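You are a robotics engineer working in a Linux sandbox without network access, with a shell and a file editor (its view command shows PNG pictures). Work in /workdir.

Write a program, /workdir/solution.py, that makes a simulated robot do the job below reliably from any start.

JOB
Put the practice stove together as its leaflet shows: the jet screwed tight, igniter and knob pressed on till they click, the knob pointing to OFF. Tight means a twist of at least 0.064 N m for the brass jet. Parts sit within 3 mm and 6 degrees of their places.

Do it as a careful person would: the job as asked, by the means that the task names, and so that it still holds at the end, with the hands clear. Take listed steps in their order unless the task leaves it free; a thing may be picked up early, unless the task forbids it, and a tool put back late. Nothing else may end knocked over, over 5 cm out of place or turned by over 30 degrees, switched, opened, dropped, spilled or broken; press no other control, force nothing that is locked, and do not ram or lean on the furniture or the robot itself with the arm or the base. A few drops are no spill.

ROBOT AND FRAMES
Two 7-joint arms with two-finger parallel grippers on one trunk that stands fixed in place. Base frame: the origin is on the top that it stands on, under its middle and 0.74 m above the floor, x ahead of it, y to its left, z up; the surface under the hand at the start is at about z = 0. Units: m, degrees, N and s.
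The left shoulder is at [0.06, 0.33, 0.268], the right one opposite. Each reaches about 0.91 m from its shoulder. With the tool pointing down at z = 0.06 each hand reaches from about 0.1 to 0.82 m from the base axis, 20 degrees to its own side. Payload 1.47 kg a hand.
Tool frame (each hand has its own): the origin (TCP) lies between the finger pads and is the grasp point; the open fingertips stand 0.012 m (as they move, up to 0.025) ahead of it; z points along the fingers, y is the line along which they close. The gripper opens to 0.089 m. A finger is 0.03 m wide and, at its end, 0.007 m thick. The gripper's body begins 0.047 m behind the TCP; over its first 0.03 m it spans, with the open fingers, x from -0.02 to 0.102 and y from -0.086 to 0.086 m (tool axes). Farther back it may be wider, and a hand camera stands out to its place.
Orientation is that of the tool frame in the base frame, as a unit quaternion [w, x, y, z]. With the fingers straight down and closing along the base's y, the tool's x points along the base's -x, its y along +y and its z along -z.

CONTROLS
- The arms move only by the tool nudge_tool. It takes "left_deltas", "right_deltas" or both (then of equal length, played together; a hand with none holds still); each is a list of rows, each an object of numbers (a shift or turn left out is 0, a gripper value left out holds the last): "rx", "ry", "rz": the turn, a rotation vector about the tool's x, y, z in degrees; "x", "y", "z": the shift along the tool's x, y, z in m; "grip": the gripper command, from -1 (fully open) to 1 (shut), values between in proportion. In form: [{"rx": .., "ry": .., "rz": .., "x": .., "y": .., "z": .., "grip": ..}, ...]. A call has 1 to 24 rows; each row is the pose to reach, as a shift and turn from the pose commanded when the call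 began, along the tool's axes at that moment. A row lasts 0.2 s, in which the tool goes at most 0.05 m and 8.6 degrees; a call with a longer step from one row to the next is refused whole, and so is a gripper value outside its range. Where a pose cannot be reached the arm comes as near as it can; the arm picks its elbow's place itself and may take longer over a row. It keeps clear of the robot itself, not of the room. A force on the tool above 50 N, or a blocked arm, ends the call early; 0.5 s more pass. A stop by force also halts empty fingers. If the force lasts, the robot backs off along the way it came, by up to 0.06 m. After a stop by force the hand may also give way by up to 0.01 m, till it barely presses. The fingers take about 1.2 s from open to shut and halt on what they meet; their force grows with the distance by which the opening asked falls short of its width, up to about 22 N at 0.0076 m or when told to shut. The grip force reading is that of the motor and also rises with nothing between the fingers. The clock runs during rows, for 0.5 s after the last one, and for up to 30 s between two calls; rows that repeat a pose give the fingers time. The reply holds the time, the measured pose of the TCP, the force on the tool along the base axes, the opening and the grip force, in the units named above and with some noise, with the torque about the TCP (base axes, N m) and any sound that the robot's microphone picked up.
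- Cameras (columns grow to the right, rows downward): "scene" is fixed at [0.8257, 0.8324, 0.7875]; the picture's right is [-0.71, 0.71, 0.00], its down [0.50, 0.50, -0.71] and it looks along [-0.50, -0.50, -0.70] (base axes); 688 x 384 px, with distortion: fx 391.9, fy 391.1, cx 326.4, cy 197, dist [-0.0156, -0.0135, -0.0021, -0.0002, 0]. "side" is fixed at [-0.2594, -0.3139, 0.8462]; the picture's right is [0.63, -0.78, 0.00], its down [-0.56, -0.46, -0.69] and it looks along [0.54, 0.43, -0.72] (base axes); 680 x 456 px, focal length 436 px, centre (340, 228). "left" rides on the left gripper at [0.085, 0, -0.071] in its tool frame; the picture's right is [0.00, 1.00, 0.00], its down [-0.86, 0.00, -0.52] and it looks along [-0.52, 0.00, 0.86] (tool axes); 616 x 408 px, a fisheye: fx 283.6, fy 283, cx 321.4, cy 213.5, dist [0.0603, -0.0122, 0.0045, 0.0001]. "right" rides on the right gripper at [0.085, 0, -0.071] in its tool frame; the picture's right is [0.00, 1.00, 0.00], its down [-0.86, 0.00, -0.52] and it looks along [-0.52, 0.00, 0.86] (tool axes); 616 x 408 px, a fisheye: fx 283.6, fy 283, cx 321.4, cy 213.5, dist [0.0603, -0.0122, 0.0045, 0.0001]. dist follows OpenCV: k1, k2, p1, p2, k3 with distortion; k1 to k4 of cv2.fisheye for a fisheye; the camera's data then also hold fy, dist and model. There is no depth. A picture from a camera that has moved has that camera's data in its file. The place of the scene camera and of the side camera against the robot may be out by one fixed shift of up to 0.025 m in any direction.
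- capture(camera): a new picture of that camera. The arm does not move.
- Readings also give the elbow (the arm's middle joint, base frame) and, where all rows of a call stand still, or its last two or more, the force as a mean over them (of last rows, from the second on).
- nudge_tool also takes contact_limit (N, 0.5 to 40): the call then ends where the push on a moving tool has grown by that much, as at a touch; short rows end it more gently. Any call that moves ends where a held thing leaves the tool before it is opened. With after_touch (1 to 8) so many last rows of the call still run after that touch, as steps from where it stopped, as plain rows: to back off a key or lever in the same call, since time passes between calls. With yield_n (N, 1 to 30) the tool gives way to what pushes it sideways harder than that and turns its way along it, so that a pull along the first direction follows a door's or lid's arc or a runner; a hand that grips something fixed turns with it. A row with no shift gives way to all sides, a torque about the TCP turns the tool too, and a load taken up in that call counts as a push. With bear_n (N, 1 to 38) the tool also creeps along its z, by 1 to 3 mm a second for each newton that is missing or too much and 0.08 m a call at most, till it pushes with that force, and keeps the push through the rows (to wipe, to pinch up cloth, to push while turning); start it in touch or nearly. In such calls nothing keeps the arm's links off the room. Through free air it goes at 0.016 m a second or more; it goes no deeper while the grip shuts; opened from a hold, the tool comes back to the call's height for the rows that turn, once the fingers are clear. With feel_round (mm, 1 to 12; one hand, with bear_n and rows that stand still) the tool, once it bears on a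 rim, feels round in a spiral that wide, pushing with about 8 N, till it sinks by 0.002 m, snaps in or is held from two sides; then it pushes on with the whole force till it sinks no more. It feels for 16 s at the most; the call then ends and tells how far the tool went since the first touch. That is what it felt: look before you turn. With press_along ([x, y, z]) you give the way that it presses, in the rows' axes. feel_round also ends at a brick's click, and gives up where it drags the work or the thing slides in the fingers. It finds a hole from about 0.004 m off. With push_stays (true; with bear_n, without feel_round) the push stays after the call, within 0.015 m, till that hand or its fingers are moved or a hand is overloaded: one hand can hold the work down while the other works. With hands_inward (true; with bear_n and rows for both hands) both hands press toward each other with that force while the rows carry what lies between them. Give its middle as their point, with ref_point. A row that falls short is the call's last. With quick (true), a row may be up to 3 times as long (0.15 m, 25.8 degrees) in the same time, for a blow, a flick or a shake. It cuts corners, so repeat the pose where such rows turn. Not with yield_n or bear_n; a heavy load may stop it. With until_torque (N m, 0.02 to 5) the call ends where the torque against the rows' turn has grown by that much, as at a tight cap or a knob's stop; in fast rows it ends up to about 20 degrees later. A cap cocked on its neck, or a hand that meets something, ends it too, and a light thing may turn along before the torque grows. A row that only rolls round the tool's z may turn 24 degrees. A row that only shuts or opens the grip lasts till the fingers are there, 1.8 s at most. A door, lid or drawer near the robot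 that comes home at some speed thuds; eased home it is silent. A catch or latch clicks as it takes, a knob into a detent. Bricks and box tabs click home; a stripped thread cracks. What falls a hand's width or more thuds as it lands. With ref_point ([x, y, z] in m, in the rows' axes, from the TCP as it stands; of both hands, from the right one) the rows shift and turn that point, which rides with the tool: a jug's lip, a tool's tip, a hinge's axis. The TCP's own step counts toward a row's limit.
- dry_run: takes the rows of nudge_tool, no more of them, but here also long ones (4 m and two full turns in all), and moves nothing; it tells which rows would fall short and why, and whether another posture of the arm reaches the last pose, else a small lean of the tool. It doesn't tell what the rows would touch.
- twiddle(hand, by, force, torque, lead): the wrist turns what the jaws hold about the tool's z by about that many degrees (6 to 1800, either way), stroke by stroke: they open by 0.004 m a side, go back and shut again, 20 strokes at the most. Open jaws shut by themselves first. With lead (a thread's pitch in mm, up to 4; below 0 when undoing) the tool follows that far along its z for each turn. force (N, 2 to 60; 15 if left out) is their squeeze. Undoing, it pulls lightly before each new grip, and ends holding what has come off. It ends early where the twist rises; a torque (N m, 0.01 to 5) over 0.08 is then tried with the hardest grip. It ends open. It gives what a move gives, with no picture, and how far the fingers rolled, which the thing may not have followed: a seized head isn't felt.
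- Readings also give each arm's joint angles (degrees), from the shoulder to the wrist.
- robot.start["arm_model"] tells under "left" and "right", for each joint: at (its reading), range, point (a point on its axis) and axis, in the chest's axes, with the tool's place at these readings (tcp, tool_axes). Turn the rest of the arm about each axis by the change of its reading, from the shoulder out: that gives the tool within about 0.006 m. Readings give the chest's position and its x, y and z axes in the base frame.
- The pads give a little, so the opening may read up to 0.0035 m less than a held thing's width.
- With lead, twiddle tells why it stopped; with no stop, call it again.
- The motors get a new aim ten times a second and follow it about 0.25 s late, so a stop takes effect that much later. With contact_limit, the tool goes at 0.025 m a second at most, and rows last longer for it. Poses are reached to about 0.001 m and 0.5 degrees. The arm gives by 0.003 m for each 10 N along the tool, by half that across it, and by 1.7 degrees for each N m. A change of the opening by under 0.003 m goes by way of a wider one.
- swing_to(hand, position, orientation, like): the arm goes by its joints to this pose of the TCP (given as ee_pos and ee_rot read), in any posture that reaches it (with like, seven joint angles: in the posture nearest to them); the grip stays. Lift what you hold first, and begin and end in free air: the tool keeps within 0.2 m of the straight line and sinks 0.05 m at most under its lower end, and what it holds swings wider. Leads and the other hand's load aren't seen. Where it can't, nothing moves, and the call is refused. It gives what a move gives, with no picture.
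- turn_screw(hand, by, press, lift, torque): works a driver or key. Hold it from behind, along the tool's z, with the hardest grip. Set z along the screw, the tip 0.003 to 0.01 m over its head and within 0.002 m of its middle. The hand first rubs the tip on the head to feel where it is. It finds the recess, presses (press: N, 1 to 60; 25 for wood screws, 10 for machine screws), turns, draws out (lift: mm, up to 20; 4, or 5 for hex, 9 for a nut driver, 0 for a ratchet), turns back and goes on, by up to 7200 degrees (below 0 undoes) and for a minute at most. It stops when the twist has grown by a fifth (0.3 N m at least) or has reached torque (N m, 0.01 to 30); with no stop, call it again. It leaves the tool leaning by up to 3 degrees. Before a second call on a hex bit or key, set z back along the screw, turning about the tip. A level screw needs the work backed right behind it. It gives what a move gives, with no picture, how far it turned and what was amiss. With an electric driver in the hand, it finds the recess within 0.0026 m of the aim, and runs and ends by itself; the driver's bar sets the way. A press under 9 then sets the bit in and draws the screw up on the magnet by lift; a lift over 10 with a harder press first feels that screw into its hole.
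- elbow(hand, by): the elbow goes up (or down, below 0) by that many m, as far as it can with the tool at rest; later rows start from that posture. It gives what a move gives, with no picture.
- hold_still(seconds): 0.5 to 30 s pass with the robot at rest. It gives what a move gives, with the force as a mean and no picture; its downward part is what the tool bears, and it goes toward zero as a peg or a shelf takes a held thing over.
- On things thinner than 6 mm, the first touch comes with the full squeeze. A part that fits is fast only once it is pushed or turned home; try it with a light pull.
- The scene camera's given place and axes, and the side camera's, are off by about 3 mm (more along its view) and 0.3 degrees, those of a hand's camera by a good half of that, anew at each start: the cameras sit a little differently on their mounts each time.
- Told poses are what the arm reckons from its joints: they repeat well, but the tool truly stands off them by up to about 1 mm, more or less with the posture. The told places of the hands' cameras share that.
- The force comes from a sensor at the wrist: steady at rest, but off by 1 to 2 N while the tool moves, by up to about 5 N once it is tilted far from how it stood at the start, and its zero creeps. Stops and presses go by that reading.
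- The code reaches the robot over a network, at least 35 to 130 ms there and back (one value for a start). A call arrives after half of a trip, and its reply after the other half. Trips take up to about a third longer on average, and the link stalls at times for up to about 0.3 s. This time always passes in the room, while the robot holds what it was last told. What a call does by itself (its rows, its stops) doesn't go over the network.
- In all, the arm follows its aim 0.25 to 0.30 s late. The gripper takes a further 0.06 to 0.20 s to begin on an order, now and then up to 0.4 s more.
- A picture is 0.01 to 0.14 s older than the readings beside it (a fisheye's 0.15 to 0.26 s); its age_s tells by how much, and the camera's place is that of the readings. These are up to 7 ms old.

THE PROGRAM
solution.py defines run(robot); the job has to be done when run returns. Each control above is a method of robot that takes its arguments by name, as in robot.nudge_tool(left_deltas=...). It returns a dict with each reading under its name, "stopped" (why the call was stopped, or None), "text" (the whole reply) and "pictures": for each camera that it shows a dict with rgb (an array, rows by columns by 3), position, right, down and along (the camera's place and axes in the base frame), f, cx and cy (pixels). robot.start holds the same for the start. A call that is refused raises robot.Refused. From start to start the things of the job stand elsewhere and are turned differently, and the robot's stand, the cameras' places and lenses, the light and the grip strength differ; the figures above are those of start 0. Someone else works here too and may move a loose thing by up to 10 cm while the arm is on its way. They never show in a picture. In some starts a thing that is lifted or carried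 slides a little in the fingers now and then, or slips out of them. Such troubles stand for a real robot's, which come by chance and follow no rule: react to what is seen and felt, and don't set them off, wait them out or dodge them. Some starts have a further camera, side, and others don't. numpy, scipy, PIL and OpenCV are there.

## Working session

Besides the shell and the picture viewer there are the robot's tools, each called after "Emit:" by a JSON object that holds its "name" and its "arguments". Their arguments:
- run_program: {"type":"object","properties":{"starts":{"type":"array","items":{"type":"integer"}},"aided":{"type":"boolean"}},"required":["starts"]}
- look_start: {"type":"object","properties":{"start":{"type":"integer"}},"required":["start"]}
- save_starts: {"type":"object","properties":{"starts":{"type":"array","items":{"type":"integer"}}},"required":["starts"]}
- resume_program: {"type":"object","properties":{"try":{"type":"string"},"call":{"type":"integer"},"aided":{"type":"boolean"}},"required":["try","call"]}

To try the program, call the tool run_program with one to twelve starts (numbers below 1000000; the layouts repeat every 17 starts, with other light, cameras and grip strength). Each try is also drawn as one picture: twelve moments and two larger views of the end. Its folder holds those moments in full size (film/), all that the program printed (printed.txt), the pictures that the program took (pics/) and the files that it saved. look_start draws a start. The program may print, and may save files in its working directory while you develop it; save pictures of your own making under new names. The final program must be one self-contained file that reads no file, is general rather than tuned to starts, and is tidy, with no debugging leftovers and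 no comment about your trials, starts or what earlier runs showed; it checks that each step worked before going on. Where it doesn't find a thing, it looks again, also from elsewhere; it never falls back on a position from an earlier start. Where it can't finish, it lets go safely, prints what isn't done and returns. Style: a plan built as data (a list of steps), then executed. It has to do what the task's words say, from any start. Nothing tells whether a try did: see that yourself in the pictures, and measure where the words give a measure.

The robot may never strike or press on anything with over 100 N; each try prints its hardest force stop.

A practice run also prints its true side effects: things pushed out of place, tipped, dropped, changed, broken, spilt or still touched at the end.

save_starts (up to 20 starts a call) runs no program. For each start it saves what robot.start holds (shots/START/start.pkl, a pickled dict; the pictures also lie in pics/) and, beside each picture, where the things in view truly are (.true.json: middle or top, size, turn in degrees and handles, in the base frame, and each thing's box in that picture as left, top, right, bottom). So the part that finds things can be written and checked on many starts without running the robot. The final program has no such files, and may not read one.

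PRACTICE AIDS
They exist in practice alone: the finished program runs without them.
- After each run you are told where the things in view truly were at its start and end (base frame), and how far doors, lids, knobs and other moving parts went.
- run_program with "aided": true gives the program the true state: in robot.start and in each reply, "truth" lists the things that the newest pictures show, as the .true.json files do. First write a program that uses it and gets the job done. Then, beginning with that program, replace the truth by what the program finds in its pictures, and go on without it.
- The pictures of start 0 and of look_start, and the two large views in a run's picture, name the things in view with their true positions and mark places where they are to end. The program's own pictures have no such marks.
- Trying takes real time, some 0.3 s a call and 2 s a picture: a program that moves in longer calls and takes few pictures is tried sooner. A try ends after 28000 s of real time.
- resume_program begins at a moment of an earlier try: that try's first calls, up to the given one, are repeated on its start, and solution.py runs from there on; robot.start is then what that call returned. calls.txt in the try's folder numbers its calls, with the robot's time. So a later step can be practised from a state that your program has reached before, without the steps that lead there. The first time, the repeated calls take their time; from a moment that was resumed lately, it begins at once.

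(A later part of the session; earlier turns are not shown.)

```bash
cd /workdir; cat src/50_things.py
```

```text
# ---------------------------------------------------------------- the things (shapes in mm)

MM = 0.001


def turned(*profile, tone=None, **how):
    return Piece(MM * lathe(*profile, count=48), tone, **how)


def rim(radius, height, tone):
    return turned((radius, height), tone=tone, solid=False)


def slab(xs, ys, zs, tone=None, **how):
    return Piece(MM * box(xs, ys, zs), tone, **how)


def prism(corners, ys, tone=None, **how):
    """A flat piece with these (x, z) corners."""
    return Piece(MM * np.array([(x, y, z) for x, z in corners for y in ys], float), tone, **how)


def placed(pose, pieces):
    return [replace(piece, points=apply(pose, piece.points)) for piece in pieces]


def border(points, margin, height, count=20):
    """Even spots round the outline that the points have from above."""
    grown = (points[:, None, :2] + circle(margin, 0, count=16)[:, :2]).reshape(-1, 2)
    hull = cv2.convexHull(grown.astype(np.float32))[:, 0]
    hull = np.vstack([hull, hull[:1]])
    ends = np.r_[0, np.cumsum(norm(np.diff(hull, axis=0), axis=1))]
    along = np.linspace(0, ends[-1], count, endpoint=False)
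    return np.c_[np.interp(along, ends, hull[:, 0]), np.interp(along, ends, hull[:, 1]), np.full(count, height)]


@dataclass
class Fixture:
    """A thing that stays where it is: the colours that spots on it show, its outlines, and the room it takes."""
    name: str
    spots: list
    pieces: list
    blocks: list

    def solids(self, pose):
        return [Solid.block(pose @ place, *(MM * np.array(extent))) for place, extent in self.blocks]


# The stove's frame lies under the burner's middle; x runs from the spindle toward the OFF mark.
STOVE_HEIGHT = 0.07
STOVE_TOP = ((-112, 112), (-196, 112))
SOCKETS = [upright(yaw=45 + 90 * number) @ upright(0.112, z=STOVE_HEIGHT, yaw=180) for number in range(4)]
STOVE = Fixture(
    "stove",
    [("pale", MM * box((-100, -35, 35, 100), (-185, -120, -30, 30, 102), (70,))),
     ("black", np.array([apply(socket, (0, 0, 0.016)) for socket in SOCKETS])),
     ("not pale", border(MM * box(*STOVE_TOP, (0,)), 0.02, 0.05, 30))],
    [*(placed(socket, [slab((-14.35, 14.35), (-8.35, 8.35), (0, 23.4), "dark", lowest=0.074)])[0] for socket in SOCKETS),
     Piece(MM * np.array([(21.5, -150, 70), (29, -146, 70), (29, -154, 70)]), "red")],
    [(upright(), (*STOVE_TOP, (0, 70))), (upright(), ((-9, 9), (-224, -196), (20, 50))),
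     *((socket, ((-14.4, 14.4), (-8.4, 8.4), (0, 23.4))) for socket in SOCKETS)])

# The leaflet's frame lies under the middle of its lower edge; it leans back along x.
LEAFLET_LEAN = frame(rotation=spin((0, 27, 0)))
LEAFLET = Fixture(
    "leaflet",
    [("pale", apply(LEAFLET_LEAN, MM * box((0,), np.linspace(-200, 200, 6), (10, 100, 200, 288)))),
     ("not table", MM * np.r_[box((8,), np.linspace(-202, 202, 8), (0,)), box((70, 130, 185), (-202, 202), (0,))]),
     ("table", MM * box((-8,), np.linspace(-200, 200, 8), (0,))),
     ("table", MM * box((0, 30, 60), (-220, 220), (0,)))],
    placed(LEAFLET_LEAN, [slab((0,), (-210, 210), (0, 297), "light")]),
    [(LEAFLET_LEAN, ((0, 6), (-210, 210), (0, 297))), (upright(), ((0, 193), (-210, 210), (0, 4))),
     (upright(), ((100, 193), (-210, 210), (0, 200)))])

# Spots near the edge of the stove's top, where a level hand can stand a part up.
LEDGES = MM * np.r_[box((-88, 88), (-172, -125, 0), (70,)), box((-45, 45), (-172,), (70,)), [(0, 88, 70)]]

# The holder's x runs along the prongs' arms.
SLOTS = [frame((-0.025, y, 0.008), spin((0, 2, 0))) for y in (-0.075, -0.025, 0.025, 0.075)]
HOLDER = Fixture(
    "prong holder",
    [("wood", MM * np.r_[box((0, 35), (-93, -50, 0, 50, 93), (8,)), box((-24,), (-93, -50, 0, 50, 93), (32,))]),
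     ("not wood", border(MM * box((-45, 45), (-100, 100), (0,)), 0.012, 0.012))],
    [], [(upright(), ((-45, 45), (-100, 100), (0, 6))), (upright(), ((-45, -5), (-100, 100), (0, 34)))])


@dataclass
class Hold:
    """The pads hold a part where it has this width: out from its axis by reach, with the fingertips at the
    height tips and the tool turned by one of the turns.

    A hold from the side has a pitch, goes deeper by depth, and may stop the part short of its seat."""
    width: float
    tips: float
    reach: float = 0.0
    turns: tuple = (0,)
    pitch: float = 0.0
    depth: float = 0.0
    short: float = 0.0


@dataclass(eq=False)
class Part:
    """A loose part, in a frame at the middle of its foot.

    core holds points inside its material, bulk the drums (radius, height) and blocks that it fills, and bore the
    radius of its hole. It looks the same after a turn by symmetry degrees (0 if it is round); marks show its turn.
    The first of its holds serves to mount it, the last to fetch it out of a tight place, and its side_holds to
    take it where it has fallen over. rests are the ways it lies on a level top."""
    colour: str
    pieces: list
    core: np.ndarray
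    bulk: list
    holds: list
    side_holds: list = field(default_factory=list)
    rests: list = field(default_factory=lambda: [upright()])
    bore: float = 0.0
    symmetry: int = 0
    marks: list = field(default_factory=list)

    @property
    def corners(self):
        return np.vstack([piece.points for piece in self.pieces])

    @property
    def middle(self):
        return (self.corners.min(0) + self.corners.max(0)) / 2

    @property
    def radius(self):
        return norm(self.corners - self.middle, axis=1).max()

    @property
    def alike(self):
        return [upright(yaw=yaw) for yaw in range(0, 360, self.symmetry or 30)]

    def settled(self, pose):
        """Of the poses that look like this one, the one whose x points down the most."""
        yaw = np.degrees(np.arctan2(-pose[2, 1], -pose[2, 0])) if tilt_of(pose) > 10 else 0
        return pose @ upright(yaw=self.symmetry * round(yaw / self.symmetry) if self.symmetry else yaw)

    def yaws(self, rest, step):
        """The turns about the upright in which the resting part looks different."""
        return np.arange(0, 360 if tilt_of(rest) > 10 else self.symmetry or 1, step)

    def spots(self, rest, ground):
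        """The colours that show on and round the part as it rests."""
        corners = apply(rest, self.corners)
        height = np.ptp(corners[:, 2])
        margin = min(0.004 + 0.25 * height, 0.013)
        around = border(corners, margin, apply(rest, self.core)[:, 2].mean())
        if self.bore:
            around = np.r_[around, apply(rest, circle(self.bore - margin, height / 2, count=8))]
        return [(self.colour, apply(rest, self.core)), (ground, around),
                *((colour or ground, apply(rest, points)) for colour, points in self.marks)]

    def shell(self):
        """Points a little outside the part."""
        points = self.middle + (self.radius + 0.008) * np.random.default_rng(0).uniform(-1, 1, (6000, 3))
        gap = np.min([solid.distance(points) for solid in self.solids(upright())], axis=0)
        hole = circle(self.bore - 0.008, self.middle[2], count=8 if self.bore else 0)
        return np.r_[points[(gap > 0.004) & (gap < 0.008)][:36], hole]

    def solids(self, pose):
        return [(Solid.drum if len(each) == 2 else Solid.block)(pose, *(MM * np.array(each))) for each in self.bulk]

    def balls(self, tool):
        """Balls round the part in the frame of the tool that holds it."""
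        points = np.unique(np.round(np.r_[self.corners, self.core] / 0.012) * 0.012, axis=0)
        return np.c_[apply(inv(tool), points), np.full(len(points), 0.009)]

    def grips(self, holds, leans=(0,)):
        """Each hold with the tool's pose in the part's frame. A leaning tool holds near the pads' lower corner."""
        grips = []
        for hold, lean in itertools.product(holds, leans):
            aside = 0.0 if self.bore else np.clip(lean / 15, -1, 1) * 0.008
            tips = hold.tips + (FINGER_HALF_WIDTH - abs(aside)) * abs(np.sin(np.radians(lean)))
            back = frame((aside, 0, hold.depth - fingertip(hold.width)))
            grips += [(hold, alike @ tool_pose((hold.reach, 0, tips), turn, hold.pitch + lean) @ back)
                      for alike in self.alike for turn in hold.turns]
        return grips


def on_its_side(radius, middle):
    return frame((-middle, 0, radius), spin((0, 90, 0)))


ANY_TURN = tuple(range(0, 360, 15))
ACROSS = (90, -90)
IGNITER = Part("white", [turned((6.5, 0), (6.5, 11.4), (3.3, 27.9), tone="any"), turned((1, 27), (1, 34))],
               MM * lathe((3, 3), (3, 9), (2, 15), (0, 23), count=4), [(6.5, 34)],
               [Hold(0.013, 0.005), Hold(0.013, 0.005, turns=(0, 15))], [Hold(0.013, 0.0185, pitch=90, depth=0.0045)],
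               [upright(), on_its_side(0.0065, 0.012)])
JET = Part("brass",
           [Piece(MM * np.r_[apply(upright(yaw=30), lathe((8, 0), (8, 10.6), count=6)), lathe((3.1, 16))], "any"),
            rim(3.1, 16, "light")],
           MM * lathe((4, 4), (3, 10), count=6), [(8, 16)],
           [Hold(0.014, 0.003, turns=(90,)), Hold(0.015, 0.003, turns=(0, 15, 30, 45))],
           [Hold(0.015, 0.0185, pitch=90, depth=0.005)], [upright(), on_its_side(0.007, 0.007)], symmetry=60)
DRIP_RING = Part("not table",
                 [rim(88.5, 13.2, "any"), rim(86.3, 13.2, "dark"), rim(65.8, 3.1, "dark"), turned((86, 0), solid=False)],
                 MM * lathe((72, 5), (83, 10), count=16), [(88.5, 13.2)], [Hold(0.003, 0.006, 0.087, ACROSS)], bore=0.066)
CUP = Part("grey",
           [turned((43.7, 0), (43.7, 23.6)), rim(43.7, 23.6, "any"), rim(36.3, 23.6, "any"), rim(13.9, 35.5, "any"),
            rim(9.5, 35.5, "dark"), slab((40, 57.6), (8.3, 11.7), (0, 11.8), "any", key=True),
            slab((40, 57.6), (-11.7, -8.3), (0, 11.8), "any", key=True)],
           MM * lathe((40, 21), (25, 12), count=12), [(43.7, 23.6), (14, 35.5), ((40, 57.6), (-12, 12), (0, 12))],
           [Hold(0.0275, 0.018, turns=range(90, 271, 30)), Hold(0.0275, 0.018, turns=ANY_TURN)], symmetry=360,
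           marks=[("grey", MM * box((50, 53, 56), (-10, 10), (10,))),
                  (None, MM * box((53, 57), (-19, 0, 19), (10,)))])
FLAME_RING = Part("brass", [rim(45.8, 17.2, "any"), rim(30.2, 17.2, "any"), turned((35, 0), (45.8, 6), solid=False)],
                  MM * lathe((34, 13), (42, 13), count=12), [(45.8, 17.2)], [Hold(0.019, 0.009, 0.0365, ACROSS)], bore=0.03)
COVER = Part("black",
             [turned((48.2, 5.8), (48.2, 9.5), tone="any"), rim(25.2, 9.7, "any"), turned((29, 0), solid=False)],
             MM * lathe((30, 8), (44, 8), count=12), [(48.2, 9.7)], [Hold(0.028, 0.005, 0.034, ACROSS)], bore=0.025)
CROWN = Part("brass", [turned((19.8, 0), (19.8, 22), tone="any"), rim(19.8, 22, "any"), rim(12.2, 22, "any")],
             MM * lathe((16, 12), (16, 19), count=10), [(19.8, 22)], [Hold(0.04, 0.014), Hold(0.04, 0.012, turns=(0, 15))],
             [Hold(0.04, 0.021, pitch=90, depth=0.01)], [upright(), on_its_side(0.0198, 0.011)])
CAP = Part("black", [turned((21.5, 5.7), (21.5, 10.5), (10, 13), tone="dark"), turned((11, 0), solid=False)],
           MM * lathe((8, 8), (17, 8), count=10), [(21.5, 13)], [Hold(0.043, 0.004), Hold(0.043, 0.004, turns=(0, 15))])
PRONG = Part("black",
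             [prism([(-10, 0), (10, 0), (10, 73.3), (-4, 73.3), (-10, 66.6)], (-5, 5), "dark"),
              prism([(0, 50.8), (72.4, 66.9), (72.4, 73.3), (0, 73.3)], (-5, 5), "dark")],
             MM * np.r_[box((-5, 5), (0,), (5, 39, 52, 65)), box(np.linspace(16, 70, 6), (0,), (69.5,))],
             [((-10, 10), (-5, 5), (0, 73.3)), ((0, 72.4), (-5, 5), (51, 73.3))],
             [Hold(0.01, 0.045, 0.008, (0, 180))],
             [Hold(0.02, 0.0228, 0, ACROSS, -45, -0.0086), Hold(0.02, 0.0288, 0, ACROSS, -60, -0.0035, 0.004),
              Hold(0.02, 0.0288, 0, ACROSS, 60, -0.0035, 0.004), Hold(0.02, 0.033, 0, ACROSS, 90, 0.0045, 0.008)],
             [frame((-0.02, side * 0.05, 0.005), spin((side * 90, 0, 0))) for side in (1, -1)], symmetry=360)
KNOB = Part("red",
            [turned((18.9, 0), (18.9, 7.9), tone="red"),
             prism([(-17.7, 6), (17.7, 6), (17.7, 24.4), (15.5, 26.9), (-15.5, 26.9), (-17.7, 24.4)], (-5.9, 5.9), "red"),
             slab((2.7, 15.9), (-1.7, 1.7), (26.9,), "light", solid=False, key=True)],
            MM * np.r_[circle(14, 5, count=10), box((-14, -7), (-3, 3), (24,))], [(18.9, 26.9)],
            [Hold(0.013, 0.013, turns=(0, 180)), Hold(0.0378, 0.002, turns=ANY_TURN)],
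            [Hold(0.0378, 0.0185, 0, ANY_TURN, 90, 0.008)], symmetry=360,
            marks=[("lightest", MM * box((6, 10, 14), (0,), (27,)))])
```

```bash
cd /workdir; cat src/60_bench.py
```

```text
# ---------------------------------------------------------------- keeping track of the things

TABLE_MIDDLE, TABLE_HALF = (0.3, 0.05), (0.6, 0.85)
# Where each hand's camera looks straight down from: x, y toward the hand's own side, height.
FIRST_LOOKOUTS = [(0.2, 0.52, 0.42), (0.5, 0.42, 0.46), (0.46, 0.12, 0.46), (0.2, 0.1, 0.42)]
OTHER_LOOKOUTS = [(0.02, 0.6, 0.34), (0.33, 0.62, 0.34), (0.58, 0.5, 0.42), (0.35, 0.3, 0.34), (0.42, 0.0, 0.42),
                  (0.14, 0.05, 0.34)]


class Bench:
    """Where the things are, as far as the hands' cameras have shown.

    rough names the parts that were only seen from afar, doubts holds where to look for those that must be found
    anew, and seated the seat of each step that is done."""

    def __init__(self, rig, steps):
        self.rig, self.steps = rig, steps
        self.poses, self.rough, self.doubts, self.seated = {}, set(), {}, {}
        self.table_edges = self.bare_spots = self.bare_room = None

    @property
    def stove(self):
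        return self.poses[STOVE.name]

    def note(self, name, shape, pose):
        self.poses[name], self.rig.solids[name] = pose, shape.solids(pose)
        if shape is STOVE:
            for step, seat in self.seated.items():
                self.note(step.name, step.part, pose @ seat)

    def forget(self, name):
        self.rig.solids.pop(name, None)
        self.rough.discard(name)
        return self.poses.pop(name, None)

    def doubt(self, step, pose):
        """Notes that the part is to be looked for on whatever lies under this pose."""
        place = apply(pose, step.part.middle)
        over_stove = self.rig.solids[STOVE.name][0].distance(place * (1, 1, 0)) <= 0
        self.doubts[step.name] = np.r_[place[:2], min(place[2], 0.11 if over_stove else 0.03)]

    def fixtures(self):
        return [solid for thing in (STOVE, LEAFLET, HOLDER) for solid in self.rig.solids.get(thing.name, [])]

    def free(self, points, margin=0.004, without=()):
        """Which of the points lie clear of all known things."""
        return np.min([solid.distance(points) for solid in TRUNK + self.rig.obstacles(without)], axis=0) > margin

    def relief(self, grid):
        """The height of the known things that a part could come to rest on."""
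        return np.max([(solid.distance(grid + solid.pose[2, 3] * UP) < 0.008) * (solid.pose[2, 3] + solid.half[2])
                       for solid in self.rig.obstacles([LEAFLET.name])], axis=0)

    def on_table(self, points):
        return (points[..., :2] @ self.table_edges[:, :2].T + self.table_edges[:, 2]).max(-1) < 0.02

    def vacant(self, step, poses):
        """Those of the poses that no other part of the same kind has."""
        taken = [self.poses[other.name] for other in self.steps
                 if other is not step and other.part is step.part and other.name in self.poses]
        return [pose for pose in poses if all(norm((pose - other)[:3, 3]) > 0.015 for other in taken)]

    def seats(self, step):
        return self.vacant(step, [self.stove @ seat for seat in step.seats])

    def slots(self, step):
        return self.vacant(step, [self.poses[HOLDER.name] @ slot for slot in SLOTS])

    def ledges(self, step):
        spots = apply(self.stove, LEDGES)
        things = [solid for other in self.seated for solid in self.rig.solids[other.name]]
        return [spot for spot in spots if all(solid.distance(spot) > step.part.radius + 0.01 for solid in things)]

    def clear_spots(self, step, near):
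        """Free places on the table that one of the hands reaches with ease, the nearest first."""
        radius = step.part.radius
        spots = self.bare_spots[(self.bare_room > radius + 0.02)
                                & self.free(self.bare_spots + 0.02 * UP, radius + 0.06, [step.name])]
        reach = np.min([norm(spots[:, :2] - arm.chain.shoulder[:2], axis=1) for arm in self.rig.arms], axis=0)
        spots = spots[(reach > 0.24) & (reach < 0.5) & (spots[:, 0] > 0.1)]
        chosen = []
        for spot in spots[np.argsort(norm(spots - near, axis=1))]:
            if len(chosen) < 6 and all(norm(spot - other) > 0.07 for other in chosen):
                chosen.append(spot)
        return chosen

    # Taking pictures

    def look_over(self, lookouts):
        views = []
        for arm in self.rig.arms:
            arm.set_opening(FULL_OPENING)
            for x, y, height in lookouts:
                if arm.go_to_any([camera_aimed(np.array([x, y * arm.side, 0]), height, yaw, 31)
                                  for yaw in range(0, 360, 30)]) is not None:
                    views.append(arm.look())
        return views

    def look_round(self, target, distance, count, arm=None):
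        """Views of a point from several sides, by this arm or the nearer one, and by the other if need be."""
        views, arm = [], arm or min(self.rig.arms, key=lambda arm: norm((arm.chain.shoulder - target)[:2]))
        for arm in (arm, arm.other):
            first = yaw_of(arm.pose) + 180
            arm.set_opening(FULL_OPENING)
            for side in (0, 120, -120)[:count]:
                for slack, farther in ((15, 0), (45, 0.06), (90, 0.14)):
                    if arm.go_to_any([camera_aimed(target, distance + farther, first + side + turn, pitch)
                                      for turn in (0, -slack, slack) for pitch in (0, farther * 200)]) is not None:
                        views.append(arm.look())
                        break
            if len(views) >= min(count, 2):
                return views
        raise Trouble("neither hand gets a view of the place")

    # The first look at everything

    def survey(self):
        """Finds the fixtures, sets both hands' cameras by the stove, and finds the parts."""
        self.rig.solids["unknown"] = [Solid.block(upright(), (0.25, 1), (-1, 1), (0, 0.27))]
        self.rig.call("nudge_tool", **{f"{arm.name}_deltas": arm.rows_to(moved(arm.pose, 0.05 * UP), 0.02)
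                                       for arm in self.rig.arms})
        views = self.look_over(FIRST_LOOKOUTS)
        for fixture in (STOVE, LEAFLET, HOLDER):
            if not self.find_fixture(fixture, views):
                views += self.look_over(OTHER_LOOKOUTS)
                if not self.find_fixture(fixture, views):
                    raise Hopeless(f"the {fixture.name} is not to be seen")
        self.forget("unknown")
        for step, slot in zip((step for step in self.steps if step.part is PRONG), SLOTS):
            self.note(step.name, PRONG, self.poses[HOLDER.name] @ slot)
        for arm in reversed(self.rig.arms):
            self.calibrate(arm)
        self.find_fixture(LEAFLET, views)
        table = Overhead(views, [view.depth(self.rig.obstacles()) for view in views], TABLE_MIDDLE, TABLE_HALF, 0.003)
        room = table.cell * ndimage.distance_transform_edt(table.layer("table", 0) > 0.5)
        self.table_edges = ConvexHull(table.grid[room > 0.02][:, :2]).equations
        self.bare_spots, self.bare_room = table.grid[::10, ::10].reshape(-1, 3), room[::10, ::10].ravel()
        on_table = self.on_table(table.grid)
        for step in sorted(self.steps, key=lambda step: -step.part.radius):
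            if step.name not in self.poses:
                score, pose = table.best(step.part.spots(upright(), "table")[:2], (0,),
                                         on_table & self.free(table.grid + 0.01 * UP))
                if score > 0.45:
                    self.note(step.name, step.part, pose)
                    if step.part.marks:
                        self.doubt(step, pose)
        self.rough = set(self.poses)

    def find_fixture(self, fixture, views):
        before = self.forget(fixture.name)
        depths = [view.depth(self.fixtures()) for view in views]
        score, pose = Overhead(views, depths, TABLE_MIDDLE, TABLE_HALF, 0.006).best(fixture.spots, range(0, 360, 3))
        seen = score > 0.45
        if fixture.pieces:
            found = fit(views, depths, fixture.pieces, pose, (0.005, 0.005, 0, 0, 0, 2))
            pose, seen = found.pose, score > 0.15 and found.support > 0.25
        if seen or before is not None:
            self.note(fixture.name, fixture, pose if seen else before)
        return seen

    def calibrate(self, arm):
        """Measures how the camera sits on the hand, from views of the stove with the hand turned."""
        burner = apply(self.stove, (0, 0, STOVE_HEIGHT))
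        views = self.look_round(burner, 0.24, 3, arm) + self.look_round(burner, 0.17, 1, arm)
        views = [view for view in views if view.arm is arm]
        change, support, *_ = solve_outlines(
            views, [view.depth() for view in views], STOVE.pieces,
            lambda change: [inv(view.told @ nudged(change[6:])) @ self.stove @ nudged(change) for view in views],
            (0.004, 0.004, 0, 0.1, 0.1, 2, 0.002, 0.002, 0.002, 0.2, 0.2, 0.2), 10)
        if support < 0.6:
            raise Trouble(f"the {arm.name} camera does not show the stove where it should be")
        arm.mount_error, arm.calibrated = nudged(change[6:]), True
        self.note(STOVE.name, STOVE, self.stove @ upright(*change[:2], yaw=change[5]))

    # Measuring things whose place is about known

    def silhouettes(self, view, steps):
        """The pixels that these parts cover."""
        return view.fill([apply(self.poses[step.name], piece.points) for step in steps if step.name in self.poses
                          for piece in step.part.pieces], np.eye(4), 2)

    def sight_stove(self, views, held=False):
        prongs = [step for step in self.seated if step.part is PRONG]
        depths = [view.depth(masked=self.silhouettes(view, prongs) | held) for view in views]
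        found = fit(views, depths, STOVE.pieces, self.stove, (0.0007, 0.0007, 0, 0, 0, 0.2), 5)
        if found.support > 0.8 and found.count > 60:
            self.note(STOVE.name, STOVE, found.pose)

    def lay_on(self, step, views, depths, pose, spread):
        """Lays the part's outlines on the views; shifts and turns count along the base's axes."""
        part, pieces = step.part, step.part.pieces
        if part is PRONG and tilt_of(pose) < 20:
            pieces = [replace(piece, lowest=0.03) for piece in pieces]
        if part is CAP and norm((pose - self.stove @ step.seats[0])[:3, 3]) < 0.005:
            pieces = [rim(21.5, 10.6, "light")]
        about = upright(*apply(pose, part.core.mean(0)))
        return max((fit(views, depths, pieces, pose @ upright(yaw=turn), spread, about=about)
                    for turn in ((0, 20, 40) if part is JET else (0,))), key=lambda found: found.support)

    def tinted(self, step, views, depths, pose):
        """The share of the part, as far as it is in view, that shows its colour."""
        tints = np.concatenate([view.tints(step.part.colour, apply(pose, step.part.core), depth)
                                for view, depth in zip(views, depths)])
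        return tints.mean() if len(tints) > 3 else 0.5

    def sight(self, step, view):
        """Notes the exact place of a part that was seen from afar; False if it isn't about there."""
        part, pose = step.part, self.poses[step.name]
        rest = inv(upright(*pose[:3, 3], yaw_of(pose))) @ pose
        overhead = Overhead([view], [view.depth(self.fixtures())], pose[:2, 3], np.full(2, part.radius + 0.05), 0.001)
        turns = np.arange(-9, 10, 3) if part is PRONG else part.yaws(rest, 6)
        score, place = overhead.best(part.spots(rest, "not black" if part is PRONG else "table"), yaw_of(pose) + turns,
                                     norm(overhead.grid[..., :2] - pose[:2, 3], axis=-1) < 0.018, pose[2, 3])
        if score > 0.45:
            self.note(step.name, part, place @ rest)
        self.rough.discard(step.name)
        return self.refine(step, view)

    def refine(self, step, view):
        """Corrects the part's place by a close view; False if the view shows that it isn't there."""
        pose, depths = self.poses[step.name], [view.depth(self.fixtures())]
        spread = (0.002, 0.002, 0, 0, 0, 4 if step.part.symmetry or tilt_of(pose) > 10 else 0)
        found = self.lay_on(step, [view], depths, pose, spread)
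        if found.support > 0.5 and found.count > 20:
            self.note(step.name, step.part, found.pose)
        return self.tinted(step, [view], depths, self.poses[step.name]) >= 0.5

    def sits_right(self, step, seat, arm, sides, lenience):
        """Whether views from several sides show the part in its seat, within the step's slack times lenience."""
        part = step.part
        views = self.look_round(apply(self.stove @ seat, part.core.mean(0)), 0.17, sides, arm)
        self.sight_stove(views)
        depths = [view.depth(self.fixtures()) for view in views]
        found = self.lay_on(step, views, depths, self.stove @ seat, (0.002, 0.002, 0.002, 3, 3, 3 if part.symmetry else 0))
        off = inv(self.stove @ seat) @ found.pose
        shift = apply(off, part.middle) - part.middle
        misses = (norm(shift[:2]), abs(shift[2]), max(tilt_of(off), abs(yaw_of(off)) if part.symmetry else 0))
        return (min(found.support, found.key_support) > 0.35 and self.tinted(step, views, depths, found.pose) > 0.3
                and np.all(np.divide(misses, step.slack) < lenience))

    # Finding a part that may lie anywhere and any way up

    def colour_depths(self, step, views):
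        """The views' depths, without the other parts that have this one's colour."""
        others = [other for other in self.steps if other is not step and other.part.colour == step.part.colour]
        return [view.depth(self.fixtures(), self.silhouettes(view, others)) for view in views]

    def guesses(self, step, views, middle, half, cell):
        """Likely poses of the part, as (score, pose, whether it rests flat); only a near search tries all ways up."""
        part, found = step.part, []
        overhead = Overhead(views, self.colour_depths(step, views), middle, half, cell)
        on_table = self.on_table(overhead.grid)
        on_stove = self.rig.solids[STOVE.name][0].distance(overhead.grid + 0.01 * UP) < 0
        for height, ground, allowed in ((0, "table", on_table), (STOVE_HEIGHT, "pale", on_stove)):
            allowed = allowed & self.free(overhead.grid + (height + 0.01) * UP)
            for rest in part.rests if allowed.any() else ():
                score, place = overhead.best(part.spots(rest, ground), part.yaws(rest, 2000 * cell + 3), allowed, height)
                found.append((score, place @ rest, True))
        if max(half) < 0.3:
            relief = self.relief(overhead.grid)
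            for score, pose in overhead.tumble(part.colour, part.core, part.shell(), on_table, relief)[:60]:
                if all(flat or norm(apply(pose, part.middle) - apply(other, part.middle)) > 0.008
                       or norm((pose - other)[:3, 2]) > 0.4 for _, other, flat in found):
                    found.append((score, pose, False))
        return sorted((guess for guess in found if guess[0] > 0.2), key=lambda guess: -guess[0])

    def turned_right(self, part, views, depths, found):
        """The fit of a nearly round part, turned about its axis to where its key pieces show best."""
        if not part.marks or found.key_support > 0.6:
            return found
        pieces = [piece if piece.key else replace(piece, tone=None) for piece in part.pieces]
        best = max((fit(views, depths, pieces, found.pose @ upright(yaw=yaw), (0, 0, 0, 0, 0, 5), 4)
                    for yaw in range(0, 360, 10)), key=lambda each: each.support * min(1, each.count / 30))
        return replace(found, pose=best.pose, key_support=best.key_support)

    def recognise(self, step, views, place):
        """Notes the part's whole pose if close views show it near this place; plain ways of lying count as likelier."""
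        part = step.part
        depths = [view.depth(self.fixtures()) for view in views]
        guesses = self.guesses(step, views, place[:2], np.full(2, part.radius + 0.045), min(0.001 + part.radius / 50, 0.003))
        guesses = [guess for rank, guess in enumerate(guesses) if rank < 8 or guess[2]]
        guesses += [(1, seat, True) for seat in self.seats(step) if norm((seat[:3, 3] - place)) < 0.07]
        found = []
        for _, pose, flat in guesses:
            for spread, bonus in [((0.003, 0.003, 0.003, 6, 6, 6), 0), ((0.003, 0.003, 0, 0, 0, 6), 0.06)][:1 + flat]:
                each = self.lay_on(step, views, depths, pose, spread)
                merit = each.support * self.tinted(step, views, depths, each.pose) * min(1, each.count / 40)
                if norm((apply(each.pose, part.middle) - place)[:2]) < 0.07:
                    found.append((merit * min(1, 0.5 + each.key_support) + bonus - 0.1 * (tilt_of(each.pose) > 130), each))
        merit, best = max(found, key=lambda each: each[0], default=(0, None))
        if merit > 0.4:
            self.note(step.name, part, part.settled(self.turned_right(part, views, depths, best).pose))
        return step.name in self.poses

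    def close_in(self, step, place):
        """Looks for the part from close by, and follows what those views show."""
        for _ in range(3):
            views = self.look_round(place, 0.18 + step.part.radius / 2, 3)
            self.forget(step.name)
            if self.recognise(step, views, place):
                return True
            guesses = self.guesses(step, views, place[:2], (0.22, 0.22), 0.003)
            if not guesses or guesses[0][0] < 0.4:
                return False
            place = apply(guesses[0][1], step.part.middle)
        return False

    def search(self, step, near):
        """Looks for a part round the place where it was last, then over the whole table."""
        if near is not None and self.close_in(step, near):
            return
        for lookouts in (OTHER_LOOKOUTS, FIRST_LOOKOUTS):
            views = self.look_over(lookouts)
            guesses = self.guesses(step, views, TABLE_MIDDLE, TABLE_HALF, 0.003)[:1]
            for fixture in (STOVE, HOLDER):
                guesses += self.guesses(step, views, self.poses[fixture.name][:2, 3], (0.22, 0.22), 0.003)[:1]
            for _, pose, _ in sorted(guesses, key=lambda guess: -guess[0]):
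                if self.close_in(step, apply(pose, step.part.middle)):
                    return
        raise Hopeless(f"the {step.name} is not to be seen")

    def locate(self, step):
        if step.name in self.doubts or step.name not in self.poses:
            self.search(step, self.doubts.get(step.name))
            self.doubts.pop(step.name, None)
```

```bash
cd /workdir; cat src/70_work.py
```

```text
# ---------------------------------------------------------------- choosing how to move a part

HOVER = 0.06
SPARE_OPENING = 0.014


@dataclass
class Errand:
    """An arm hovers in a posture, takes a part from source, and brings it by the posture end to goal.

    planned is the tool's pose in the part's frame, grip the same as it turns out."""
    arm: Arm
    hold: Hold
    planned: np.ndarray
    source: np.ndarray
    posture: np.ndarray
    end: np.ndarray
    goal: np.ndarray
    to_seat: bool
    grip: np.ndarray = None


class Planner:
    """Finds errands for one step's part, and avoids those that have failed."""

    def __init__(self, bench, step):
        self.rig, self.bench, self.step, self.part = bench.rig, bench, step, step.part
        self.failed, self.wrist_may_flip = [], False

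    def drawback(self, arm, posture, pose, to_seat):
        """A posture counts as worse if it is far off, has been tried in vain, or hides the part from the camera."""
        tried = [each.posture for each in self.failed if each.arm is arm and each.to_seat == to_seat
                 and each.posture[5] * posture[5] > 0 and apart(each.source, pose) < 0.03]
        if len(tried) > 1:
            return np.inf
        sight = np.linspace((arm.chain.pose(posture) @ CAMERA_MOUNT)[:3, 3], pose[:3, 3] + 0.005 * UP, 30)
        blocked = pose[2, 3] < STOVE_HEIGHT / 2 and self.rig.solids[STOVE.name][0].distance(sight).min() < 0.01
        return (np.abs(posture - arm.posture).max() / 300 + 0.7 * blocked
                + 1.5 * any(np.abs(posture - earlier).max() < 40 for earlier in tried))

    def errands(self, pose, grips, goals_for, to_seat):
        """Ways to take the part at this pose with one of the grips and bring it to one of that grip's goals.

        The handiest come first."""
        balls, found = hand_balls(grips[0][0].width + SPARE_OPENING), []
        burner = [step.name for step, seat in self.bench.seated.items() if norm(seat[:2, 3]) < 0.001]
        obstacles = self.rig.obstacles([self.step.name, *burner])
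        for arm in self.rig.arms:
            picks = [(cost + self.drawback(arm, posture, pose, to_seat), number, posture) for cost, number, posture
                     in arm.options([pose @ grip for _, grip in grips], balls, obstacles, HOVER)]
            weighed = set()
            for cost, number, posture in sorted(picks, key=lambda pick: pick[0]):
                if (number, posture[5] > 0) in weighed or len(weighed) > 7 or np.isinf(cost):
                    continue
                weighed.add((number, posture[5] > 0))
                hold, grip = grips[number]
                goals = goals_for(grip)
                ends = arm.options([goal @ grip for goal in goals], balls, obstacles, self.step.entry + 0.035,
                                   None if self.wrist_may_flip else posture[5])
                found += [(cost + more + np.abs(end - posture).max() / 300,
                           Errand(arm, hold, grip, pose, posture, end, goals[goal], to_seat)) for more, goal, end in ends]
        return [errand for _, errand in sorted(found, key=lambda each: each[0])]

    def first_passable(self, errands, leads_on=lambda goal: True):
        """The first of the errands for which the hand finds its way with the part."""
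        blocked = []
        for errand in errands:
            if len(blocked) < 4 and not any(errand.posture is posture for posture in blocked) and leads_on(errand.goal):
                balls = np.vstack([hand_balls(errand.hold.width), self.part.balls(errand.planned)])
                if errand.arm.route(errand.posture, errand.end, balls, self.rig.obstacles([self.step.name]),
                                    errand.arm.other.rest):
                    return errand
                blocked.append(errand.posture)
        return None

    def seats(self, grip):
        """The poses that the part may have on the stove; a ring is held clear of the igniter and the sockets."""
        turns = self.part.alike
        if self.part.bore:
            turns = [upright(yaw=bearing - np.degrees(np.arctan2(grip[1, 3], grip[0, 3]))) for bearing in (90, 180, 270)]
        return [seat @ turn for seat in self.bench.seats(self.step) for turn in turns]

    def onward(self, pose):
        """Errands that bring the part to its seat or, if it has fallen over, stand it up on the stove's edge."""
        part = self.part
        errands = self.errands(pose, part.grips(part.holds[:1]), self.seats, True)
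        if errands or not part.side_holds or tilt_of(pose) < 20:
            return errands
        if part is PRONG:
            return self.errands(pose, part.grips(part.side_holds), self.seats, True)
        ledges = [upright(*spot, yaw) for spot in self.bench.ledges(self.step) for yaw in range(0, 360, 30)]
        return self.errands(pose, part.grips(part.side_holds), lambda _: ledges, False)

    def to_better_place(self, pose):
        """An errand to a free place from where the part can go onward."""
        part = self.part
        rest = max(part.rests, key=lambda rest: rest[2, :3] @ pose[2, :3])
        goals = [upright(*spot, yaw) @ rest for spot in self.bench.clear_spots(self.step, pose[:3, 3])
                 for yaw in range(0, 360, 60)]
        choices = [part.grips([hold], leans) for leans in ((0,), (-8, 8, -15, 15), (-22, 22, -30, 30), (38, 45))
                   for hold in part.holds]
        if part is PRONG and tilt_of(pose) < 45:
            goals = self.bench.slots(self.step)
        elif tilt_of(rest) > 45:
            choices = [part.grips(part.side_holds, leans) for leans in ((0,), (-8, 8), (-15, 15))]
        serves = {}

        def leads_on(goal):
            if id(goal) not in serves:
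                serves[id(goal)] = bool(self.onward(goal))
            return serves[id(goal)]

        for grips in choices if goals else ():
            errand = self.first_passable(self.errands(pose, grips, lambda _: goals, False), leads_on)
            if errand:
                return errand
        return None

    def plan(self):
        """The next errand. The wrist flips over with a part only as a last resort, since that takes it high up."""
        pose = self.bench.poses[self.step.name]
        for flip in (False, True):
            self.wrist_may_flip = flip
            errand = self.first_passable(self.onward(pose)) or self.to_better_place(pose)
            if errand:
                return errand
        self.failed = []
        raise Missing("neither hand can get at it as it seems to lie")


# ---------------------------------------------------------------- moving a part

ROUNDS = 40
JET_LEAD = 1.25
JET_TORQUE = 0.12
JET_START = 0.0035


class Fitter:
    """Carries out one step, again and again until the part sits right."""

    def __init__(self, bench, step):
        self.rig, self.bench, self.step, self.part = bench.rig, bench, step, step.part
        self.planner, self.errand, self.mounts = Planner(bench, step), None, 0

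    def hover(self):
        errand = self.errand = self.planner.plan()
        errand.arm.other.park()
        errand.arm.set_opening(errand.hold.width + SPARE_OPENING)
        if not errand.arm.travel(errand.posture):
            raise Trouble("the hand finds no way to it")
        return errand

    def pick(self):
        """Takes the part and lifts it."""
        bench, step = self.bench, self.step
        if step.name in bench.rough and not bench.sight(step, self.hover().arm.look()):
            raise Missing("it is not where it was")
        errand = self.hover()
        arm, width = errand.arm, errand.hold.width
        arm.move(drawn_back(errand.source @ errand.planned, HOVER))
        arm.approach(errand.source @ errand.planned)
        if not bench.refine(step, arm.look()):
            raise Missing("it is not where it was")
        errand.source = bench.poses[step.name]
        aim = errand.source @ errand.planned
        short = (aim - arm.pose)[:3, 3] @ aim[:3, 2]
        if short > 0.004:
            raise Trouble("the fingers did not get down to it")
        arm.move(moved(aim, -max(short, 0) * aim[:3, 2]))
        arm.nudge([{"grip": 1}])
        if not max(width - 0.004, 0.001) < arm.opening < width + 0.004:
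            raise Missing("the fingers did not close on it")
        off = inv(aim) @ arm.pose
        off[1, 3] *= bool(self.part.bore)
        errand.grip = errand.planned @ off
        bench.forget(step.name)
        arm.take(self.part.balls(errand.grip))
        arm.move(moved(arm.pose, HOVER * UP), 0.01)
        self.measure_grip(arm.look())

    def measure_grip(self, view):
        """Finds how the part now sits between the pads; it may have slid down and turned."""
        errand, loose = self.errand, 1 if self.part.bore else 0.3
        depths = [view.depth(masked=view.fill([piece.points for piece in STOVE.pieces], self.bench.stove, 3))]
        pads = view.tool @ frame((0, 0, fingertip(errand.hold.width) - 0.005))
        before = view.tool @ inv(errand.grip)
        spread = (0.0012, 0.0005, 0.002, 2 * loose, 2.5, 3 if self.part is CUP else loose)
        fits = [fit([view], depths, self.part.pieces,
                    moved(pads @ frame(rotation=spin((0, turn, 0))) @ inv(pads) @ before, -slide * UP), spread, 6, pads)
                for slide, turn in itertools.product((0, 0.005, 0.01, 0.015, 0.02), (0, -8, 8))]

        def merit(found):
            change = found.pose @ inv(before) @ pads
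            shift, turn = (change - pads)[:3, 3], norm(unspin((inv(pads) @ change)[:3, :3]))
            return ((found.support - 0.3) * found.count / max(np.mean([each.count for each in fits]), 1) - turn / 60
                    - abs(shift[2]) / 0.2 - norm(shift[:2]) / 0.03 - max(shift[2] - 0.001, 0) / 0.02)

        best = max(fits, key=merit)
        if best.support > 0.4:
            errand.grip = inv(best.pose) @ view.tool
            errand.arm.load = self.part.balls(errand.grip)

    def bring(self):
        """Carries the part over its goal, and measures there how it is held and where the goal is."""
        errand, arm = self.errand, self.errand.arm

        def above():
            return moved(errand.goal @ errand.grip, (self.step.entry + 0.035) * UP)

        if not arm.travel(errand.end) and arm.go_to_any([above()]) is None:
            raise Trouble("the hand finds no way with it")
        view = arm.look()
        self.measure_grip(view)
        if errand.to_seat:
            in_stove = inv(self.bench.stove) @ errand.goal
            self.bench.sight_stove([view], view.fill([self.part.corners], view.tool @ inv(errand.grip), 3))
            errand.goal = self.bench.stove @ in_stove
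        if norm(unspin(arm.pose[:3, :3].T @ above()[:3, :3])) > 5:
            arm.go_to_any([above()])

    def insert(self, aside):
        """Lowers the part into its seat. Where it lands on a rim it is pushed, then moved round till it sinks."""
        step, arm, seated = self.step, self.errand.arm, self.errand.goal @ self.errand.grip
        entered = seated[2, 3] + step.entered + self.errand.hold.short
        push = {"bear_n": step.force, "press_along": (-arm.pose[2, :3]).tolist()}
        aim = moved(seated, aside * np.cross(seated[:3, 1], UP))
        arm.settle(moved(aim, (step.entry + 0.008) * UP))
        arm.move(moved(aim, step.lowest * UP), 0.0025, contact_limit=3)
        if arm.pose[2, 3] > entered:
            arm.nudge([{}] * 8, **push)
        if arm.pose[2, 3] > entered or step.catches:
            arm.nudge([{}] * 2, feel_round=3 if step.catches else 5, **push)
        if arm.pose[2, 3] > entered or apart(arm.pose, seated) > 0.012:
            return False
        if not step.fasten and not step.catches and apart(arm.pose, seated) > 0.001:
            arm.move(moved(arm.pose, 0.001 * UP))
            arm.move(frame((*seated[:2, 3], arm.pose[2, 3]), seated[:3, :3]), 0.001, contact_limit=4)
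        return True

    def work_in(self):
        arm = self.errand.arm
        for aside in (0, 0.004, -0.004):
            self.bring()
            if self.insert(aside):
                return
            arm.move(moved(arm.pose, (self.step.entry + 0.02) * UP), 0.005)
        raise Trouble("it does not go in")

    def let_go(self, pose):
        """Leaves the part at this pose, which is yet to be checked."""
        arm = self.errand.arm
        opening = arm.opening + (0.006 if self.part.bore else 0.01)
        self.bench.note(self.step.name, self.part, pose)
        self.bench.doubt(self.step, pose)
        arm.take(None)
        arm.set_opening(opening)
        arm.withdraw(HOVER)
        self.errand = None

    def set_down(self):
        errand = self.errand
        if self.part is PRONG and tilt_of(errand.goal) < 5:
            self.work_in()
        else:
            self.bring()
            errand.arm.settle(moved(errand.goal @ errand.grip, (self.step.entry + 0.008) * UP))
            errand.arm.move(moved(errand.goal @ errand.grip, -0.003 * UP), 0.0025, contact_limit=3)
        self.let_go(errand.goal)

    def mount(self):
        bench, step, errand = self.bench, self.step, self.errand
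        seat, self.rig.heard = inv(bench.stove) @ errand.goal, ""
        self.work_in()
        bench.doubt(step, errand.goal)
        if step.fasten:
            step.fasten(errand)
        self.let_go(errand.goal)
        lenience, self.mounts = min(1 + 0.15 * self.mounts, 1.45), self.mounts + 1
        if step.slack and not any(bench.sits_right(step, seat, errand.arm, sides, lenience) for sides in (2, 3)):
            raise (Hopeless if step.fasten else Trouble)(f"the {step.name} does not sit right")
        bench.doubts.pop(step.name)
        bench.seated[step] = seat

    def free_hand(self):
        """After a mishap, puts back what the hand holds, or else lowers it where it is, and draws the hand away."""
        errand, arm = self.errand, self.errand.arm
        if arm.held_width is None:
            self.errand = None
            arm.set_opening(max(arm.opening, errand.hold.width + SPARE_OPENING))
            arm.withdraw(np.clip(0.2 - arm.pose[2, 3], 0, HOVER))
        elif errand.goal is not errand.source:
            errand.goal, errand.end, errand.to_seat = errand.source, errand.posture, False
            arm.move(moved(arm.pose, np.clip(0.17 - arm.pose[2, 3], 0, HOVER) * UP), 0.01)
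            self.set_down()
        else:
            for _ in range(6):
                if arm.move(moved(arm.pose, -0.06 * UP), 0.005, contact_limit=3):
                    break
            self.let_go(arm.pose @ inv(errand.grip))

    def attempt(self):
        self.bench.locate(self.step)
        self.pick()
        if self.errand.to_seat:
            self.mount()
        else:
            self.set_down()

    def learn_from(self, trouble):
        print(f"{self.step.name}: {trouble}")
        if isinstance(trouble, Dropped):
            self.errand.arm.take(None)
            self.bench.doubt(self.step, trouble.tool @ inv(self.errand.grip))
        elif isinstance(trouble, Missing):
            self.bench.doubt(self.step, self.bench.poses[self.step.name])
        elif self.errand:
            self.planner.failed.append(replace(self.errand))

    def perform(self):
        for tries_left in range(ROUNDS, -3, -1):
            try:
                if self.errand:
                    self.free_hand()
                elif tries_left > 0:
                    self.attempt()
            except Trouble as trouble:
                self.learn_from(trouble)
            if self.step in self.bench.seated:
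                return
        raise Hopeless(f"the {self.step.name} could not be put in place")


def press_till_click(errand):
    arm = errand.arm
    for force in (10, 14, 18):
        if "snap" not in arm.rig.heard:
            arm.nudge([{}] * 5, bear_n=force)
    if "snap" not in arm.rig.heard:
        raise Trouble("it does not click")


def screw_tight(errand):
    """Takes a new grip that is square on the thread, then turns until the twist rises with the jet right down."""
    arm, seated = errand.arm, errand.goal @ errand.planned
    arm.take(None)
    arm.set_opening(errand.hold.width + 0.008)
    arm.move(moved(seated, JET_START * UP))
    for _ in range(4):
        reply = arm.rig.call("twiddle", hand=arm.name, by=720, lead=JET_LEAD, torque=JET_TORQUE)
        if "torque asked for" in (reply["stopped"] or ""):
            if arm.pose[2, 3] < seated[2, 3] + 0.002:
                return
            arm.rig.call("twiddle", hand=arm.name, by=-270, lead=-JET_LEAD)
    raise Trouble("it does not come tight")
```

```bash
cd /workdir; cat src/90_plan.py
```

```text
# ---------------------------------------------------------------- the plan

@dataclass(eq=False)
class Step:
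    """A part and the seats that it may take, in the stove's frame.

    It comes straight down from the height entry over the seat, no farther than lowest, and counts as gone in
    below entered. force is the push while it feels for its seat, which it always does if its far side catches
    without the hand feeling it. It is then looked at, and may be off sideways, in height and in degrees by slack;
    with no slack, it is the fastening that proves its fit."""
    name: str
    part: Part
    seats: list
    entry: float
    entered: float = 0.003
    lowest: float = -0.004
    force: float = 5.0
    catches: bool = False
    slack: tuple = (0.0027, 0.0025, 4.5)
    fasten: object = None


def on_stove(height, x=0.0, y=0.0):
    return [upright(x, y, STOVE_HEIGHT + height)]


PLAN = [
    Step("igniter", IGNITER, on_stove(0, x=0.053), entry=0.012, entered=0.004, force=8, slack=None,
         fasten=press_till_click),
    Step("jet", JET, on_stove(0), entry=0.009, entered=0.006, slack=None, fasten=screw_tight),
    Step("drip ring", DRIP_RING, on_stove(0), entry=0.034, entered=0.007, force=4, catches=True,
         slack=(0.0027, 0.0016, 1.2)),
    Step("burner cup", CUP, on_stove(0), entry=0.034),
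    Step("flame ring", FLAME_RING, on_stove(0.018), entry=0.018),
    Step("flame ring cover", COVER, on_stove(0.030), entry=0.008, lowest=0.0015),
    Step("crown", CROWN, on_stove(0.029), entry=0.012, lowest=-0.001),
    Step("crown cap", CAP, on_stove(0.045), entry=0.008),
    *(Step(f"pan prong {number}", PRONG, SOCKETS, entry=0.026, entered=0.012, lowest=-0.01,
           slack=(0.004, 0.003, 4.5)) for number in (1, 2, 3, 4)),
    Step("knob", KNOB, on_stove(0.002, y=-0.15), entry=0.013, entered=0.005, force=8, fasten=press_till_click),
]


def run(robot):
    rig = Rig(robot)
    bench = Bench(rig, PLAN)
    try:
        bench.survey()
        for step in PLAN:
            Fitter(bench, step).perform()
    except (Trouble, Hopeless) as trouble:
        print(f"Giving up: {trouble}")
    for arm in rig.arms:
        try:
            arm.park()
        except Trouble as trouble:
            print(trouble)
    left = [step.name for step in PLAN if step not in bench.seated]
    print(f"Not done: {', '.join(left)}" if left else "The stove is put together.")
```

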